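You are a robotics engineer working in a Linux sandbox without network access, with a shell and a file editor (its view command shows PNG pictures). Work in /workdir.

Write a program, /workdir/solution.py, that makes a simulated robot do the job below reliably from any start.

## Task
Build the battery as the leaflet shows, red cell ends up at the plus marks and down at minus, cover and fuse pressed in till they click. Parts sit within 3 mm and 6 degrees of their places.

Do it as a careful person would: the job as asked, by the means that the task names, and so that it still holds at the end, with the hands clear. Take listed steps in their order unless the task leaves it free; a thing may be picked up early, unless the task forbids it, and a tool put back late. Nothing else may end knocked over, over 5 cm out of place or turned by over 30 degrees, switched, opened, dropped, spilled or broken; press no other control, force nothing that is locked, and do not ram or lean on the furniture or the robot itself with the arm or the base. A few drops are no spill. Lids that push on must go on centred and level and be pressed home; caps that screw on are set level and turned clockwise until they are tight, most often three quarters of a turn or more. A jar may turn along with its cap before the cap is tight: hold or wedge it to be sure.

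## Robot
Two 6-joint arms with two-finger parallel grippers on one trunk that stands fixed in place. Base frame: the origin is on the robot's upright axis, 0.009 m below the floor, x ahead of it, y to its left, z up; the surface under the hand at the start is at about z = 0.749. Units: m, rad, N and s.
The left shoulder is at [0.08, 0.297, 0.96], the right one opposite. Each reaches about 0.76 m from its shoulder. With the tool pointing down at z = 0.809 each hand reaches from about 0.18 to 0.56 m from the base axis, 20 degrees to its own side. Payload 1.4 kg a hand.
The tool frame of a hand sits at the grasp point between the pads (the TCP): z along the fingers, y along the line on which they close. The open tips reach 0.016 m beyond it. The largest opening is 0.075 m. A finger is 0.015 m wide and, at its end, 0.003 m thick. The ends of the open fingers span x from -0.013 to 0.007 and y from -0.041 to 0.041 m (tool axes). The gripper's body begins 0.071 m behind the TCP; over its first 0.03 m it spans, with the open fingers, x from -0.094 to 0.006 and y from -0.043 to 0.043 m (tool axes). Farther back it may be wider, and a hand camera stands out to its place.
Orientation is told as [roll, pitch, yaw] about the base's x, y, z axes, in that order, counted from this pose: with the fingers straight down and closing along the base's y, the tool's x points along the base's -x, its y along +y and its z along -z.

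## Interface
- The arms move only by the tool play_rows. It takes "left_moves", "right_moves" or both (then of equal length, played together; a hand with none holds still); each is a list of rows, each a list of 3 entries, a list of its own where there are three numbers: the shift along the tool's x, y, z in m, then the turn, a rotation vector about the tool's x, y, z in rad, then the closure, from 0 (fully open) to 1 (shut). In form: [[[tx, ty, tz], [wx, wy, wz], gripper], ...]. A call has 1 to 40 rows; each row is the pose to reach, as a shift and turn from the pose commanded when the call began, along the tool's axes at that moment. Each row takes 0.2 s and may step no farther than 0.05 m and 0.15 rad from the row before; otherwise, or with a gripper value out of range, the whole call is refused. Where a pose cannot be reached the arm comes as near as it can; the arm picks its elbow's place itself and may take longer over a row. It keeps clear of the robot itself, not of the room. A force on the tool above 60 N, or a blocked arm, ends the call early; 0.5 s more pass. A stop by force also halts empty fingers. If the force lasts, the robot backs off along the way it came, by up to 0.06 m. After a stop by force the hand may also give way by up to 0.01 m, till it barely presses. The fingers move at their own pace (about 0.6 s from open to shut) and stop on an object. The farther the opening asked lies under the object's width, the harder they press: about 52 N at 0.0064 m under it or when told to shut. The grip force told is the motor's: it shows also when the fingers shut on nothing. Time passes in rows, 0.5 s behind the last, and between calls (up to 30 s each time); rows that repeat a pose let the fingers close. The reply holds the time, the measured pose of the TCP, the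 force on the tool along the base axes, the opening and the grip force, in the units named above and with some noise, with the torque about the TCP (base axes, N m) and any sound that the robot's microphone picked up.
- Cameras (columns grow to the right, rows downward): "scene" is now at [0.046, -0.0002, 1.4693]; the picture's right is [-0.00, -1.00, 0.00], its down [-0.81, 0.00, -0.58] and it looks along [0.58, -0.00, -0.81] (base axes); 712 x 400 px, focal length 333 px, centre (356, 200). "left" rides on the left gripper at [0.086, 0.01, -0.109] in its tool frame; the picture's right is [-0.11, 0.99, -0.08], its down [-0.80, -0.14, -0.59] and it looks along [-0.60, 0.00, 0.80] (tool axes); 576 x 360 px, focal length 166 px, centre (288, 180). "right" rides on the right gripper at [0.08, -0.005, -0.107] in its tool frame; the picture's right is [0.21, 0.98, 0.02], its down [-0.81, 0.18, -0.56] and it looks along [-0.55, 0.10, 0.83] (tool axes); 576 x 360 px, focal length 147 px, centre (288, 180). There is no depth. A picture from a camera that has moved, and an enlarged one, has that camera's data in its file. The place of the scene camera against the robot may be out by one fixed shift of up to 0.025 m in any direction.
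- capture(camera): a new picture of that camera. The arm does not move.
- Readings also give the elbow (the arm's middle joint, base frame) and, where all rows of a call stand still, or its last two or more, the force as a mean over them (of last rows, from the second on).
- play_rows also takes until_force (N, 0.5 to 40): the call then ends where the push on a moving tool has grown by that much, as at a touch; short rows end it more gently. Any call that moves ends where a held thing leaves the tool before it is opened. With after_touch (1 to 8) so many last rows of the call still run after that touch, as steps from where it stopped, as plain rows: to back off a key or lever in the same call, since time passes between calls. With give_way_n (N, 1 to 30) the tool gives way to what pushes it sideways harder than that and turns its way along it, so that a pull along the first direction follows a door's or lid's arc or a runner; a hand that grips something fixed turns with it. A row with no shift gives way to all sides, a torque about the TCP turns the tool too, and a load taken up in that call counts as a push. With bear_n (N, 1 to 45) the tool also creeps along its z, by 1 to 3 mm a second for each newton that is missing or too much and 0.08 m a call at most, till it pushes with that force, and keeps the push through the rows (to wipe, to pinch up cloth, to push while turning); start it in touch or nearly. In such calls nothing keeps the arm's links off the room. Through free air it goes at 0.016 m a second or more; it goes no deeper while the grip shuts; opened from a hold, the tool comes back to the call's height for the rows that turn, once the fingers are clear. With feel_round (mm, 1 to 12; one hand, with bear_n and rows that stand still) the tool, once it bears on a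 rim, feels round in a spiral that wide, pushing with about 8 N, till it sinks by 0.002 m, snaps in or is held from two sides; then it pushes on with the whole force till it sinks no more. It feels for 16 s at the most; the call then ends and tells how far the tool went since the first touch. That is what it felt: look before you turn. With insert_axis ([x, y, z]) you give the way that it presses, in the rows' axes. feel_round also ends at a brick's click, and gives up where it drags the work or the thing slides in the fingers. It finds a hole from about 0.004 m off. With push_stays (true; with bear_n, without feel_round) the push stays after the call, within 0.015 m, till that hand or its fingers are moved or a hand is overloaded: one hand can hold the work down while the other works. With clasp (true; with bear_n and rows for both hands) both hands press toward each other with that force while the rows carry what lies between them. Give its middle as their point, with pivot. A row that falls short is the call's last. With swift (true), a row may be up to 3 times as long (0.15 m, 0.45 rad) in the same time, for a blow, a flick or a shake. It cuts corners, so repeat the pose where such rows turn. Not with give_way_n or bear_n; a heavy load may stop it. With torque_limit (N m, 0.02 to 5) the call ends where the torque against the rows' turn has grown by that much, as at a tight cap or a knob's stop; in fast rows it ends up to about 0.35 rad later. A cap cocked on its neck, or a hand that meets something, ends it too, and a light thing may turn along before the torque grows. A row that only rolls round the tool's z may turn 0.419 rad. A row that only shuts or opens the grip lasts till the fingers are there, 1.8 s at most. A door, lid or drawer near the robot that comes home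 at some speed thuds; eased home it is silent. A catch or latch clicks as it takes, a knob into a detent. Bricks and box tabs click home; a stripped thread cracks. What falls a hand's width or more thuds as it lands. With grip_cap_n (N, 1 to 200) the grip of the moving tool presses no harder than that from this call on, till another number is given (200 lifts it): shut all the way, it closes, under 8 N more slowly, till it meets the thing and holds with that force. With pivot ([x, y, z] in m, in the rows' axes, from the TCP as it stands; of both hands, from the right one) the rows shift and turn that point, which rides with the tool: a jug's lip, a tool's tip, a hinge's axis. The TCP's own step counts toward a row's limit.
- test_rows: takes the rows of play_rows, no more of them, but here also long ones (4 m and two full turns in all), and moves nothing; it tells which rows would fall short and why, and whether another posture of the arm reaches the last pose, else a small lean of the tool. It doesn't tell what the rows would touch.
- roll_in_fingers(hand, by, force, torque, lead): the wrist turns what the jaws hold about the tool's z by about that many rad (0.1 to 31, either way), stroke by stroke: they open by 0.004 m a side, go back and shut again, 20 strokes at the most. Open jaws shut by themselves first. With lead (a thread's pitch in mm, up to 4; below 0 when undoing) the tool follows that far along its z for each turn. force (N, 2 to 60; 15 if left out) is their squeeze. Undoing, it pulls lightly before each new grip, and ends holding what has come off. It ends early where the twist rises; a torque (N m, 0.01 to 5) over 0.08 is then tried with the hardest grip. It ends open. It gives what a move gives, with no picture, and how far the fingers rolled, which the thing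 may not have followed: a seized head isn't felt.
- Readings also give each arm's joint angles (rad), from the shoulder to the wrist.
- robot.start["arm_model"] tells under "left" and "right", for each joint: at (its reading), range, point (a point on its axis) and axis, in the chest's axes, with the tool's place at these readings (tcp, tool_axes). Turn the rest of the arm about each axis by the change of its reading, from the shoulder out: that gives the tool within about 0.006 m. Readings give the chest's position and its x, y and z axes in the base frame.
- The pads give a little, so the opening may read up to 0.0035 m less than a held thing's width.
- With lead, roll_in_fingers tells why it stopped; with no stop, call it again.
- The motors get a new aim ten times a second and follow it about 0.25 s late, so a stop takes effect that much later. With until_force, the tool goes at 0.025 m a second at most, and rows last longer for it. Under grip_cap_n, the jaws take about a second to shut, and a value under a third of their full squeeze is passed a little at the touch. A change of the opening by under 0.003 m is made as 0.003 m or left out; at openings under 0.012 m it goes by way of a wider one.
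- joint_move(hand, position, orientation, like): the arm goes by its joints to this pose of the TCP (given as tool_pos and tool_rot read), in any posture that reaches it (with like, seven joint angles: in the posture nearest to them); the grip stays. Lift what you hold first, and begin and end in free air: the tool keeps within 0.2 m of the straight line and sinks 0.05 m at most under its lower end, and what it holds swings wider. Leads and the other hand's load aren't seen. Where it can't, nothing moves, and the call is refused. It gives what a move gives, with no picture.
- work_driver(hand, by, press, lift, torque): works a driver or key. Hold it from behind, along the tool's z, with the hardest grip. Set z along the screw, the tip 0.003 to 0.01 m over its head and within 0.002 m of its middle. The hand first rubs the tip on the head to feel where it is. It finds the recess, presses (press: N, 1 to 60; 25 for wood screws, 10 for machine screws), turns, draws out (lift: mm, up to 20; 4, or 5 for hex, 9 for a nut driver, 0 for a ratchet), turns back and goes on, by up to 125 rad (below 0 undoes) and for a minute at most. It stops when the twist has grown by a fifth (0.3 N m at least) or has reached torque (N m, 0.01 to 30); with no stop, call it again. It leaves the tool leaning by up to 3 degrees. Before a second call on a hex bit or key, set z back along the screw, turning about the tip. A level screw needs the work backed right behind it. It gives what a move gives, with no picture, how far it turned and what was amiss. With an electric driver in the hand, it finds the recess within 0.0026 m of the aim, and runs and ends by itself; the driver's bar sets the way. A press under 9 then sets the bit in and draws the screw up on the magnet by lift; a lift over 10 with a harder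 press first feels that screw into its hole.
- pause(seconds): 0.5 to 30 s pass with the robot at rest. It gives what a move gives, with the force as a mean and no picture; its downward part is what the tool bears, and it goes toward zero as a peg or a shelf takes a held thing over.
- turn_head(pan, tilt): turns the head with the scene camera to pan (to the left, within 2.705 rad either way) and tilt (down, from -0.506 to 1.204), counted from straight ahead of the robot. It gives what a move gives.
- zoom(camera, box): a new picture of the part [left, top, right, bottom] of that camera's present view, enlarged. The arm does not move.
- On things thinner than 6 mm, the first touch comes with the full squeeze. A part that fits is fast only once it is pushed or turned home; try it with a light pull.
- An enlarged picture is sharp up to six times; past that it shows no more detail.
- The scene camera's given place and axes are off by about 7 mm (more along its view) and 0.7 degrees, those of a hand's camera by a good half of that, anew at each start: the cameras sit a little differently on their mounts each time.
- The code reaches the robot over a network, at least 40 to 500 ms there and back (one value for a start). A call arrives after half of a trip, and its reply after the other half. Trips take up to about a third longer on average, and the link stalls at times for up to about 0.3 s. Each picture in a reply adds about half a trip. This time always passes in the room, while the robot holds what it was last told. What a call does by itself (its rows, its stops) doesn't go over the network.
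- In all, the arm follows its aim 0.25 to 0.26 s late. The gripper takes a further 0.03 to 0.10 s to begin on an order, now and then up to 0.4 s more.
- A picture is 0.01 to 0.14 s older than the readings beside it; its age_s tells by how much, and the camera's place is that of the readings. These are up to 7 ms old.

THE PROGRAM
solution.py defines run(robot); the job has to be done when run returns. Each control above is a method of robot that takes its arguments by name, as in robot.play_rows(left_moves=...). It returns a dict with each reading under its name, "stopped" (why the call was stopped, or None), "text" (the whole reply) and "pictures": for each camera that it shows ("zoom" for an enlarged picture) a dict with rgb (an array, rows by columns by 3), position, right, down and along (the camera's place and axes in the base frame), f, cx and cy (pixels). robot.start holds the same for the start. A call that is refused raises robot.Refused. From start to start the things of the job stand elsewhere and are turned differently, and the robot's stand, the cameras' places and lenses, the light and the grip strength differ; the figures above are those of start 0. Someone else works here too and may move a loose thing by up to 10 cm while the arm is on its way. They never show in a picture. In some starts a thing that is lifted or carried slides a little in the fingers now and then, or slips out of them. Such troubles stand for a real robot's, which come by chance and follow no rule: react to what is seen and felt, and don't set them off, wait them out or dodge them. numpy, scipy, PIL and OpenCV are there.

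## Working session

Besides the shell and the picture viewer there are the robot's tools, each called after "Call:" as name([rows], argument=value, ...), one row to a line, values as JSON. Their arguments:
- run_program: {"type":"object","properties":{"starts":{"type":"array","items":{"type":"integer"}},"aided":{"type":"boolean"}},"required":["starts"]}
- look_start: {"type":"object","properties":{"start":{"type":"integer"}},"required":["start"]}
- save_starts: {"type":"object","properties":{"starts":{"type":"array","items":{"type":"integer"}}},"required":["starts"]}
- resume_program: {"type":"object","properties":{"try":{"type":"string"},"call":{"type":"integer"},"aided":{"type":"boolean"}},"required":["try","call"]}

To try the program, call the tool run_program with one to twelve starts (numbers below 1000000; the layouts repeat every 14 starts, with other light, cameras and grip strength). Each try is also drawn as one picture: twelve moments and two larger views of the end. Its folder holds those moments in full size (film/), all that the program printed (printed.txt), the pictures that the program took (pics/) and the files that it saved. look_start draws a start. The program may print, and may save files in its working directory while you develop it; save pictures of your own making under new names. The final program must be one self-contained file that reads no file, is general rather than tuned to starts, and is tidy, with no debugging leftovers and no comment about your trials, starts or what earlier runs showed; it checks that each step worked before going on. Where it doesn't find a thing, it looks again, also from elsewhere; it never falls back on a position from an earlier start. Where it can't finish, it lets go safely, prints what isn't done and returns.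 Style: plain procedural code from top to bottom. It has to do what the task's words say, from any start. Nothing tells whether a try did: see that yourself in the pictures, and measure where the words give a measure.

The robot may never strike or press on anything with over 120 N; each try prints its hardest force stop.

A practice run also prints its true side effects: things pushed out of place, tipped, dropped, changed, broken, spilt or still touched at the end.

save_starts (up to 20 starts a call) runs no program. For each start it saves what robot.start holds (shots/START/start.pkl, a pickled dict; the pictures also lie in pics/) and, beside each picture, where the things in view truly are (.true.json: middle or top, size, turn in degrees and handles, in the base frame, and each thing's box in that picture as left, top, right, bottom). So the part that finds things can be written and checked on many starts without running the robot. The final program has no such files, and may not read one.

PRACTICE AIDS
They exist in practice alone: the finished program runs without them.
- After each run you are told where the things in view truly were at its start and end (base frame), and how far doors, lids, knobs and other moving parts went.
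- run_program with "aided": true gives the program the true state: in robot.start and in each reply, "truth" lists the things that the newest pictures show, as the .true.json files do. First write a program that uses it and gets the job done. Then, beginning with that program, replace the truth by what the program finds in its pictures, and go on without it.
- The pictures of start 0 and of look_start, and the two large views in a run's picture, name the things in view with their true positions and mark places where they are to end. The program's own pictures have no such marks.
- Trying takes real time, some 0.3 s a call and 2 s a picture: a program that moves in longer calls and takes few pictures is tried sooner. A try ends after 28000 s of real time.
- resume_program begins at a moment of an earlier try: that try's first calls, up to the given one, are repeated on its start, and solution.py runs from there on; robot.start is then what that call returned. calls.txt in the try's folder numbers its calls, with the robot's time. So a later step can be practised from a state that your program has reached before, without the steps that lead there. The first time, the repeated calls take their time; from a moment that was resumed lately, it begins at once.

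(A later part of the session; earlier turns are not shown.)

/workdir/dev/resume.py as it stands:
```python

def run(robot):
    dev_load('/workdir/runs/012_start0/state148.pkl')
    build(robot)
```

View /workdir/a.png

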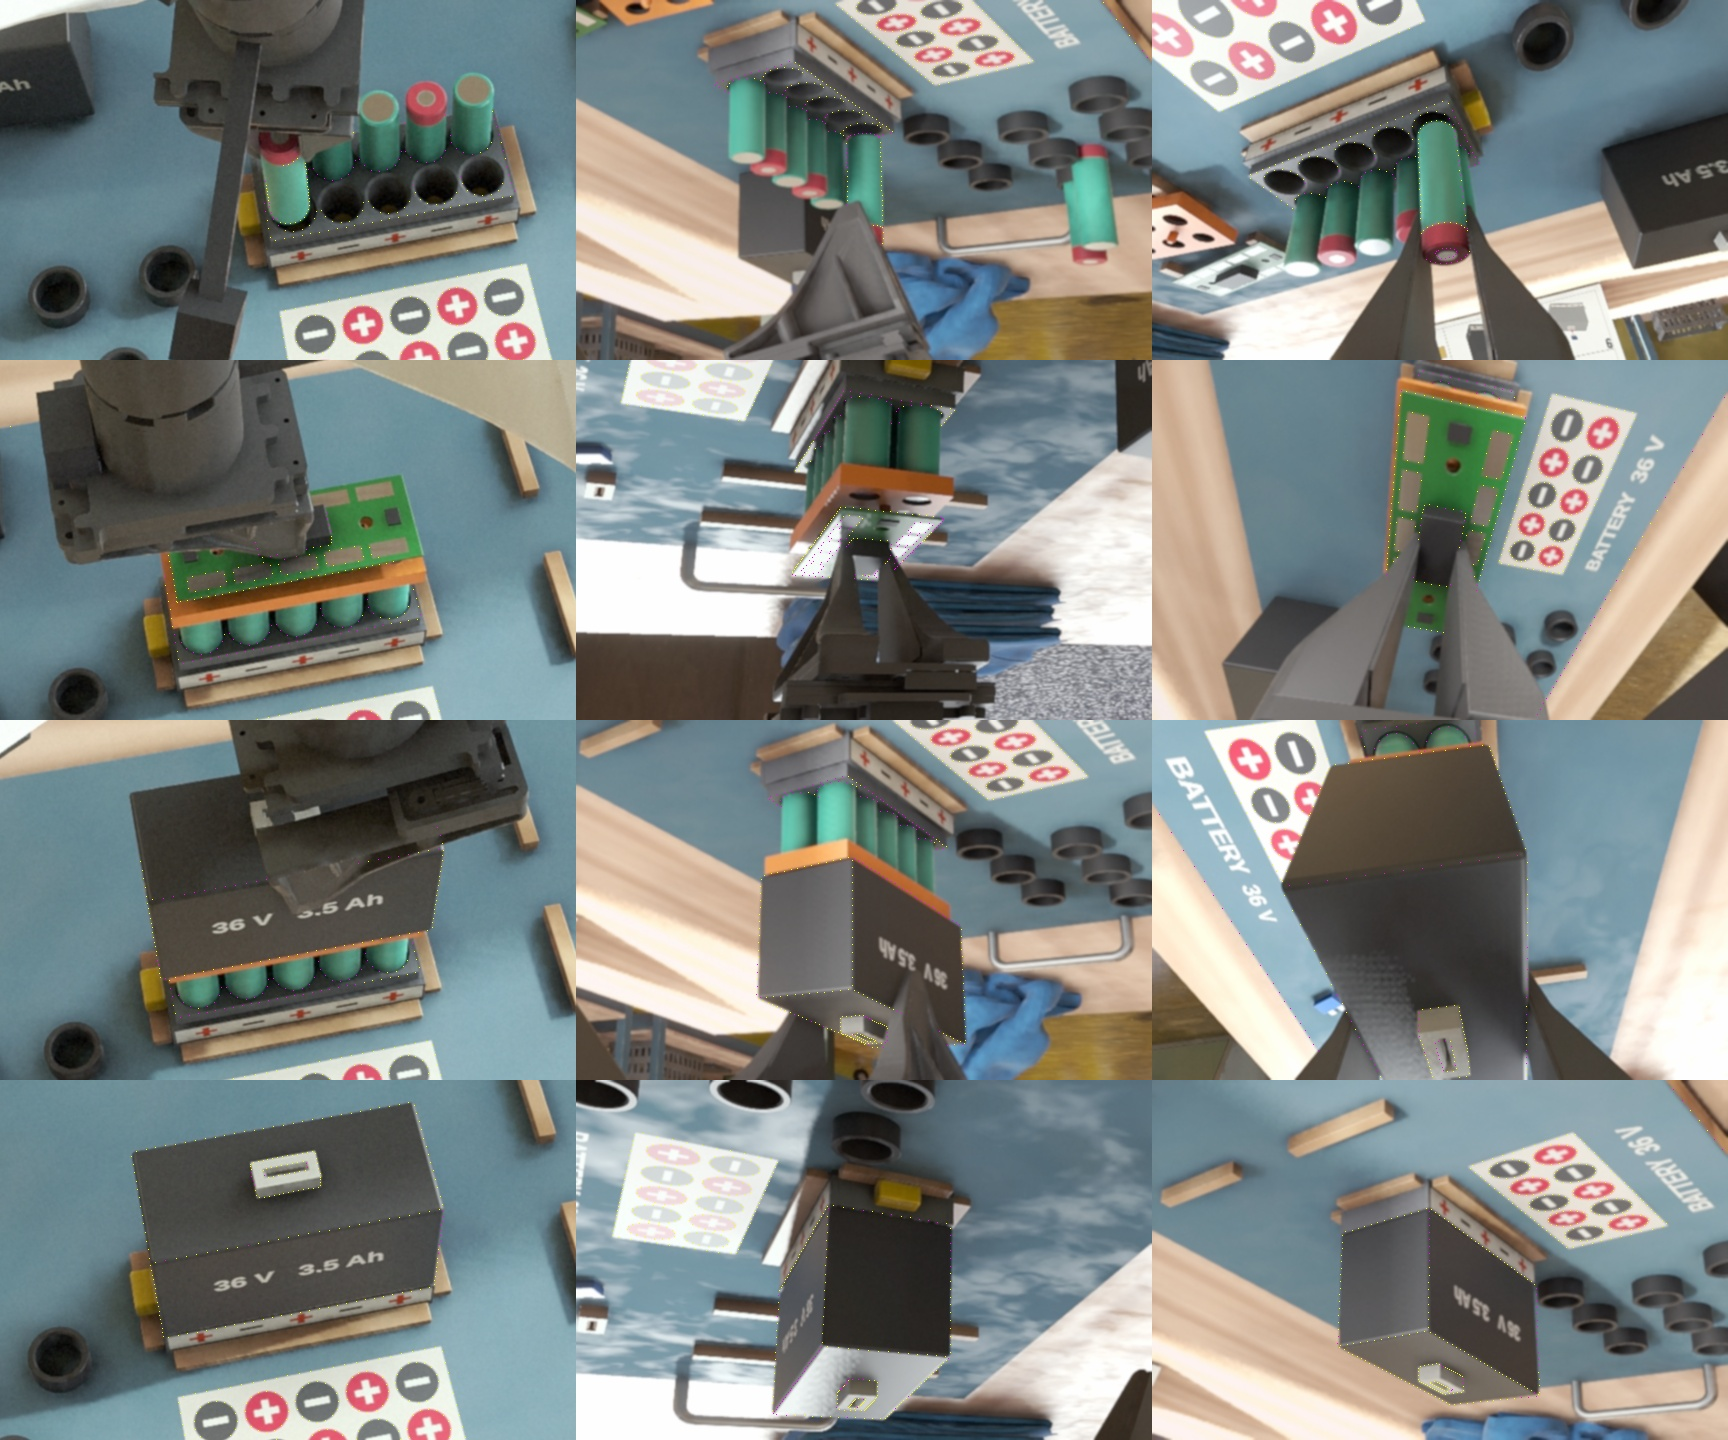

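View /workdir/b.png

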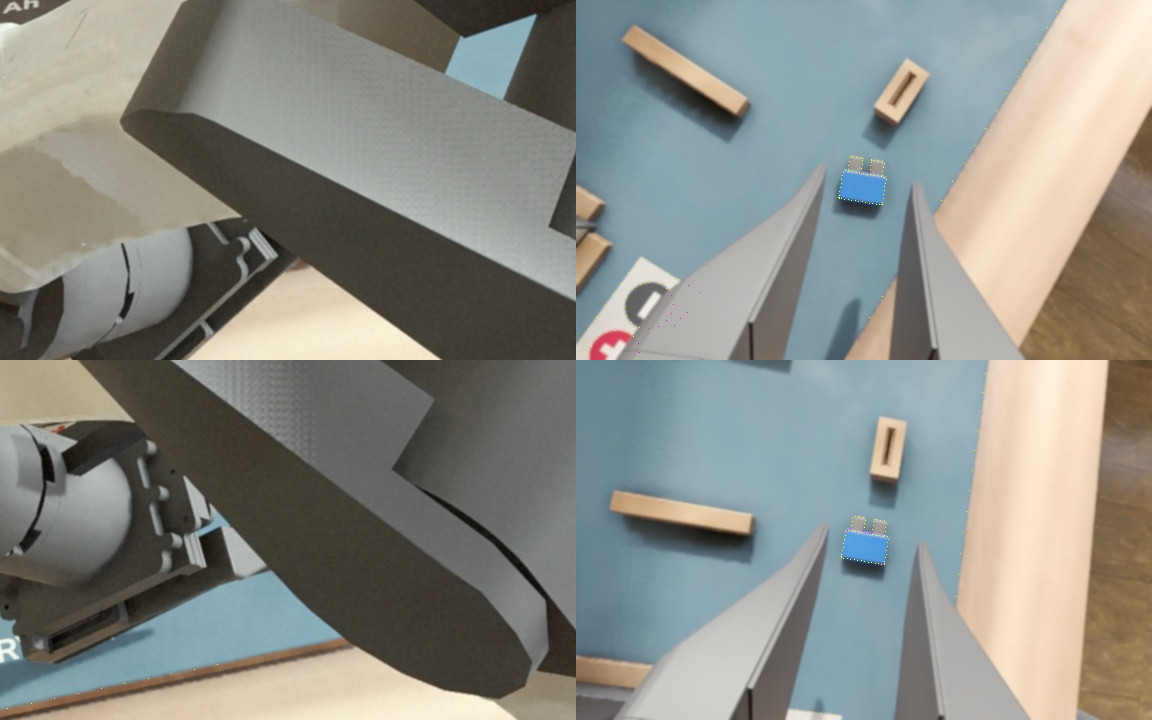

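```bash
cd /workdir && wc -l src/*.py && cat build.sh res.sh
```

```text
  170 src/1_geometry.py
  192 src/2_motion.py
  185 src/3_vision.py
  195 src/4_calib.py
  147 src/5_shapes.py
  211 src/6_find.py
  188 src/7_plan.py
  242 src/8_handle.py
  109 src/9_job.py
 1639 total
#!/bin/bash
# build.sh [extra files]: dev build with logger;  build.sh final: clean build
cd /workdir
cat src/*.py > dev/sol.py
if [ "$1" = final ]; then grep -v '# DEV$' dev/sol.py > solution.py; else cat dev/sol.py "$@" dev/logger.py > solution.py; fi
python3 -m py_compile solution.py
#!/bin/bash
# res.sh RUN CALL 'python statements'
cat > /workdir/dev/resume.py <<F

def run(robot):
    dev_load('/workdir/runs/$1/state$(printf %03d $2).pkl')
    $3
F
/workdir/build.sh /workdir/dev/resume.py
```

```bash
cd /workdir && cat src/1_geometry.py src/2_motion.py
```

```text
"""Builds the e-bike battery of the leaflet: ten cells, spacer, contact board, cover and fuse.

The kit board is drawn into easy reach by its handles and pushed back at the end. Its printed label
serves to calibrate the cameras and the arms. Every part is measured before it is taken, again in the
fingers, and once more in its place.

Shapes of the kit are given in its own millimetres and scaled by what is measured; all else is in
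metres and radians in the base frame. A pose is a pair (position, rotation matrix).
"""
import functools
import itertools

import cv2
import numpy as np
from scipy.optimize import least_squares
from scipy.spatial import ConvexHull
from scipy.spatial.transform import Rotation

# ---------------------------------------------------------------- the robot

SIDE = {"left": 1.0, "right": -1.0}
OTHER = {"left": "right", "right": "left"}
UP = np.array([0.0, 0.0, 1.0])
DOWN = np.diag([-1.0, 1.0, -1.0])
UPPER_ARM, FOREARM, WRIST, CRANK = 0.264, 0.2523, 0.074, 0.2402
WRIST_IN_TOOL = np.array([-0.044, 0.0, -0.1663])
JOINT_LOW = np.array([-2.5, -1.5, 0.6, -1.48, -1.45, -1.98])
JOINT_HIGH = np.array([2.5, 2.0, 2.9, 1.48, 1.45, 1.98])
JOINT_STIFFNESS = np.array([80.0, 80.0, 80.0, 10.0, 10.0, 10.0])
USUAL_TERMS = np.array([[0, -0.006, 0.002, 0, 0, 0], [0, 0.0003, 0.0015, 0.011, 0.02, 0]])
FULL_OPENING = 0.075
WORK_HEIGHT = 0.757    # roughly; the hands' cameras measure it
TIP = np.array([0.0, 0.0, 0.016])

ARM = {}    # for each hand: its aim, its readings and its calibration
KIT = {}    # the board's pose and scale, the scene camera, and what is known of the parts


# ---------------------------------------------------------------- geometry

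def rx(a):
    c, s = np.cos(a), np.sin(a)
    return np.array([[1, 0, 0], [0, c, -s], [0, s, c]])


def ry(a):
    c, s = np.cos(a), np.sin(a)
    return np.array([[c, 0, s], [0, 1, 0], [-s, 0, c]])


def rz(a):
    c, s = np.cos(a), np.sin(a)
    return np.array([[c, -s, 0], [s, c, 0], [0, 0, 1]])


def turn(vector):
    return cv2.Rodrigues(np.array(vector, float))[0]


def turn_vector(R):
    return Rotation.from_matrix(R).as_rotvec()


def norm(v):
    return float(np.linalg.norm(v))


def unit(v):
    return np.asarray(v, float) / max(norm(v), 1e-12)


def wrap(a, period=2 * np.pi):
    return (a + period / 2) % period - period / 2


def heading(v):
    return np.arctan2(v[1], v[0])


def compose(a, b):
    return a[0] + a[1] @ b[0], a[1] @ b[1]


def invert(a):
    return -a[1].T @ a[0], a[1].T


def shifted(pose, by):
    return pose[0] + by, pose[1]


def between(a, b, t):
    return a[0] + t * (b[0] - a[0]), a[1] @ turn(t * turn_vector(a[1].T @ b[1]))


def tool_axes(bearing, lean=0.0, roll=0.0):
    """Fingers down, leaning so that they point toward the bearing, and rolled about their own line."""
    return rz(bearing) @ ry(-lean) @ rz(roll) @ DOWN


def shoulder(hand):
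    return np.array([0.06, 0.3 * SIDE[hand], 0.96])


def forward(hand, q):
    a, b, c = q[1], q[1] + q[2] - CRANK, q[1] + q[2] + q[3]
    out = 0.02 + UPPER_ARM * np.sin(a) + FOREARM * np.sin(b) + WRIST * np.sin(c)
    up = UPPER_ARM * np.cos(a) + FOREARM * np.cos(b) + WRIST * np.cos(c)
    R = rz(q[0]) @ ry(c) @ rx(q[4]) @ rz(q[5])
    return shoulder(hand) + rz(q[0]) @ [out, 0, up] - R @ WRIST_IN_TOOL, R


def inverse(hand, pose):
    """Joint angles for a pose; beyond the reach they come out with a straight elbow."""
    w = pose[0] + pose[1] @ WRIST_IN_TOOL - shoulder(hand)
    bearing = heading(w)
    M = rz(-bearing) @ pose[1]
    c = np.arctan2(M[0, 2], M[2, 2]) % (2 * np.pi)
    M = ry(-c) @ M
    out, up = np.hypot(w[0], w[1]) - 0.02 - WRIST * np.sin(c), w[2] - WRIST * np.cos(c)
    bend = np.arccos(np.clip((out ** 2 + up ** 2 - UPPER_ARM ** 2 - FOREARM ** 2) / (2 * UPPER_ARM * FOREARM), -1, 1))
    a = np.arctan2(out, up) - np.arctan2(FOREARM * np.sin(bend), UPPER_ARM + FOREARM * np.cos(bend))
    return np.array([bearing, a, bend + CRANK, c - a - bend - CRANK,
                     np.arctan2(-M[1, 2], M[2, 2]), np.arctan2(-M[0, 1], M[0, 0])])


def joint_margin(q):
    return min((q - JOINT_LOW).min(), (JOINT_HIGH - q).min())


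def jacobian(hand, q, point=(0, 0, 0)):
    """Shift of a point given in the tool frame, and turn of the tool, for each joint (6 x 6)."""
    p, R = forward(hand, q)
    columns = []
    for d in np.eye(6) * 1e-5:
        p1, R1 = forward(hand, q + d)
        W = R1 @ R.T
        columns.append(np.r_[p1 - p + (R1 - R) @ point, W[2, 1], W[0, 2], W[1, 0]] / 1e-5)
    return np.array(columns).T


def weight_torques(q):
    c = q[1] + q[2] + q[3]
    hand = 0.5 * (ry(c) @ rx(q[4]))[:, 2]
    pitch = 0.96 * np.sin(c) + hand[0]
    elbow = pitch + 4.9 * np.sin(q[1] + q[2] - CRANK)
    return np.array([0, elbow + 8.2 * np.sin(q[1]), elbow, pitch, -hand[1] * np.cos(c), 0])


def joint_error(terms, q):
    """How far the links lie from the motors' readings: zero offsets, and give under weight."""
    return terms[0] + terms[1] * weight_torques(q)


def true_pose(hand, q=None):
    arm = ARM[hand]
    q = arm["q"] if q is None else q
    return forward(hand, q + joint_error(arm["terms"], q) + arm["local"])


def motor_angles(hand, pose):
    arm = ARM[hand]
    q = inverse(hand, pose) - arm["local"]
    return q - joint_error(arm["terms"], q - arm["terms"][0])


def reachable(hand, pose):
    return joint_margin(motor_angles(hand, pose)) > 0


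# ---------------------------------------------------------------- moving

def take_readings(reply):
    for hand, arm in ARM.items():
        R = Rotation.from_euler("xyz", reply[hand + "_tool_rot"]).as_matrix() @ DOWN
        arm["q"] = inverse(hand, (np.array(reply[hand + "_tool_pos"]), R))
        arm["width"] = reply[hand + "_width"]
        arm["force"] = np.array(reply[hand + "_wrist_force"])


def set_up(robot):
    KIT.clear()
    KIT.update(scale=0.001, f=robot.start["pictures"]["scene"]["f"], board=(WORK_HEIGHT * UP, np.eye(3)), loose=[], built=[])
    for hand in SIDE:
        model, picture = robot.start["arm_model"][hand], robot.start["pictures"][hand]
        pose = np.add(model["tcp"], robot.start["chest position"]), Rotation.from_matrix(model["tool_axes"]).as_matrix().T
        ARM[hand] = {"aim": inverse(hand, pose), "opening": FULL_OPENING, "f": picture["f"],
                     "mount": compose(invert(pose), camera_pose(picture)), "mount_error": np.zeros(6),
                     "terms": USUAL_TERMS, "local": np.zeros(6), "moves": np.zeros(6), "tips": [], "sightings": [],
                     "lag": np.array([0.006, 0.003, 0.0175, 0.02, 0.018, 0.0145]),
                     "sag": np.array([0, 0.004, 0.003, 0, 0, 0])}
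    take_readings(robot.start)


def joint_lag(hand, q):
    """How far friction keeps each joint behind its aim."""
    return ARM[hand]["lag"] + [0, 0.0027 * abs(weight_torques(q)[1]), 0, 0, 0, 0]


def renew_aim(robot, hand):
    """Gives the arm an absolute aim, from which the relative rows can be counted."""
    arm = ARM[hand]
    for rise in (0.0, 0.01, 0.03):
        p, R = shifted(forward(hand, np.clip(arm["q"] - arm["sag"], JOINT_LOW - 0.04, JOINT_HIGH + 0.04)), rise * UP)
        try:
            reply = robot.joint_move(hand=hand, position=p.tolist(),
                                     orientation=Rotation.from_matrix(R @ DOWN).as_euler("xyz").tolist())
        except robot.Refused:
            continue
        arm["aim"] = inverse(hand, (p, R))
        return take_readings(reply)
    arm["aim"] = arm["q"] - arm["sag"]


def play(robot, aims):
    """Plays a list of joint aims for one or both hands. Returns the reply's text, or None after a stop."""
    poses = {hand: [forward(hand, ARM[hand]["aim"])] for hand in aims}
    for row in zip(*aims.values()):
        ends = {hand: (poses[hand][-1], forward(hand, np.clip(q, JOINT_LOW - [0, 0, 0.15, 0.045, 0.07, 0.07], JOINT_HIGH + 0.045)))
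                for hand, q in zip(aims, row)}
        n = 1 + int(max(max(norm(b[0] - a[0]) / 0.049, norm(turn_vector(a[1].T @ b[1])) / 0.148) for a, b in ends.values()))
        for hand, (a, b) in ends.items():
            poses[hand] += [between(a, b, (i + 1) / n) for i in range(n)]
    text = ""
    for first in range(0, len(next(iter(poses.values()))) - 1, 40):
        moves = {}
        for hand, path in poses.items():
            closure = float(np.clip(1 - ARM[hand]["opening"] / FULL_OPENING, 0, 1))
            part = path[first + 1:first + 41]
            steps = [compose(invert(path[first]), pose) for pose in part]
            moves[hand + "_moves"] = [[p.tolist(), turn_vector(R).tolist(), closure] for p, R in steps]
            ARM[hand]["aim"] = inverse(hand, part[-1])
        reply = robot.play_rows(**moves)
        take_readings(reply)
        text += reply["text"]
        if reply["stopped"]:
            print("A move was stopped:", reply["stopped"])
            for hand in aims:
                renew_aim(robot, hand)
            return None
    return text


def lead_friction(hand, path):
    """Aims that make the joints follow the path in spite of their friction, and each joint's last way."""
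    arm = ARM[hand]
    path = np.array(path)
    ways, aims = np.zeros_like(path), path.copy()
    for j, least in enumerate((0.0015, 0.004, 0.004, 0.003, 0.003, 0.003)):
        way, mark = 0.0, path[0, j]
        for k in range(1, len(path)):
            if way * (path[k, j] - mark) > 0:
                mark = path[k, j]
            else:
                ahead = path[k:, j] - mark
                far = ahead[np.abs(ahead) > least]
                if len(far) and np.sign(far[0]) != way and np.abs(ahead[:2]).max() > least:
                    way = np.sign(far[0])
                    aims[k, j] = mark + way * max(abs(ahead[0]), min(1.5 * (way * ahead).max(), 3 * least))
            ways[k, j] = way
    ways[0] = ways[1]
    aims = [q + way * joint_lag(hand, q) - arm["sag"] for q, way in zip([*aims, path[-1]], [*ways, ways[-1]])]
    return aims + aims[-1:], ways[-1]


def glide(robot, routes, speed=0.2, free=True):
    """Takes one or both hands smoothly along lists of motor angles. In free air the friction is learnt."""
    routes = {hand: np.array([ARM[hand]["q"], *route]) for hand, route in routes.items()}
    lengths = {}
    for hand, route in routes.items():
        poses = [forward(hand, q) for q in route]
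        lengths[hand] = np.cumsum([0] + [max(norm(b[0] - a[0]), 0.33 * norm(turn_vector(a[1].T @ b[1])), 1e-6)
                                         for a, b in zip(poses, poses[1:])])
    n = 1 + int(max(s[-1] for s in lengths.values()) / (0.2 * speed))
    pace = np.ones(n) if n < 2 else np.r_[0.5, np.ones(n - 1), 0.6, 0.25]
    share = np.r_[0, np.cumsum(pace) / pace.sum()]
    aims, ways, paths = {}, {}, {}
    for hand, route in routes.items():
        paths[hand] = np.array([np.interp(share * lengths[hand][-1], lengths[hand], column) for column in route.T]).T
        aims[hand], ways[hand] = lead_friction(hand, paths[hand])
    if play(robot, aims) is None:
        return False
    for hand, path in paths.items():
        arm = ARM[hand]
        ran = free & (np.abs(path[-1] - path[max(0, len(path) - 5)]) > 0.02)
        error = np.clip(arm["q"] - path[-1], -0.012, 0.012) * ran * np.maximum(0.07, 1 / (arm["moves"] + 3))
        arm["lag"] -= error * ways[hand]
        arm["sag"] += error * [0.3, 1, 1, 0.7, 0.3, 0.3]
        arm["moves"] += ran
        print("glide", hand, ((arm["q"] - path[-1]) * 1000).round(), ((forward(hand, arm["q"])[0] - forward(hand, path[-1])[0]) * 1000).round(1), ways[hand], arm["force"], arm["width"])  # DEV
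    return True


def straight(hand, poses):
    """Motor angles along straight lines from the present pose through the given ones."""
    route = []
    for a, b in zip([true_pose(hand), *poses], poses):
        n = 1 + int(max(norm(b[0] - a[0]) / 0.02, norm(turn_vector(a[1].T @ b[1])) / 0.15))
        route += [np.clip(motor_angles(hand, between(a, b, (i + 1) / n)), JOINT_LOW, JOINT_HIGH) for i in range(n)]
    return route


def move(robot, hand, *poses, speed=0.1, free=True):
    return glide(robot, {hand: straight(hand, poses)}, speed, free)


def set_opening(robot, hand, opening):
    ARM[hand]["opening"] = opening
    play(robot, {hand: [ARM[hand]["aim"]] * 3})
    return ARM[hand]["width"]


def rest_pose(hand):
    """Beside the board, with the hand's camera looking over it from under the fingers."""
    return np.array([0.31, 0.44 * SIDE[hand], 0.99]), tool_axes(-0.65 * SIDE[hand], 0.62)


def rest_angles(hand):
    return motor_angles(hand, rest_pose(hand))


def shortfall(hand, goal, points):
    """What points of the tool lack of their places at the goal, and how each joint moves them."""
    p, R = true_pose(hand)
    return goal[0] - p + points @ (goal[1] - R).T, np.array([jacobian(hand, ARM[hand]["q"], point)[:3] for point in points])


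def trim(robot, hand, goal, points, tolerance):
    """Turns the wrist till a swing of the shoulder alone would bring the points to the goal. Gives the miss that is left.

    Small moves of all joints at once are not precise; the wrist's alone are.
    """
    for attempt in range(8):
        miss, J = shortfall(hand, goal, points)
        swing = J[:, :2, 1] / J[:, 2, 1].mean()
        miss = (miss[:, :2] - swing * miss[:, 2].mean()).ravel() / np.sqrt(len(points))
        J = (J[:, :2, 3:] - swing[..., None] * J[:, 2, 3:].mean(0)).reshape(-1, 3) / np.sqrt(len(points))
        step = np.linalg.solve(J.T @ J + np.diag([1e-4, 1e-4, 2e-4]), J.T @ miss)
        step = np.sign(step) * np.maximum(np.abs(step), 0.0031) * (np.abs(step) * np.linalg.norm(J, axis=0) > 0.5 * tolerance)
        print("trim", hand, round(norm(miss) * 1000, 2), (step * 1000).round(1), (ARM[hand]["q"] * 1000).round(1))  # DEV
        if norm(miss) < tolerance * (1 + 0.1 * attempt) or attempt == 7 or not step.any():
            return norm(miss)
        path = [ARM[hand]["q"], ARM[hand]["q"] + np.r_[0, 0, 0, step]]
        if play(robot, {hand: lead_friction(hand, path)[0]}) is None:
            return np.inf


def strain(hand, force, point=TIP):
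    """How far the joints' aims must lie ahead for the point of the tool to push with this force."""
    return jacobian(hand, ARM[hand]["q"], point)[:3].T @ force / JOINT_STIFFNESS


def bear(robot, hand, force, point=TIP, rub=0.0):
    """Pushes down with so many newtons, rubbing round with a sideways force if asked. Gives the reply's text."""
    arm = ARM[hand]
    aim = arm["q"] - arm["sag"] + strain(hand, -force * UP, point)
    aims = list(np.linspace(arm["aim"], aim, 5)[1:])
    if rub:
        aims += [aim + rub * min(1, (20 - k) / 6) * (strain(hand, rz(k)[:, 0], point) + [0, 0, 0, 0, 0, 0.02 * np.sin(0.6 * k)]) for k in range(21)]
    return play(robot, {hand: aims})
```

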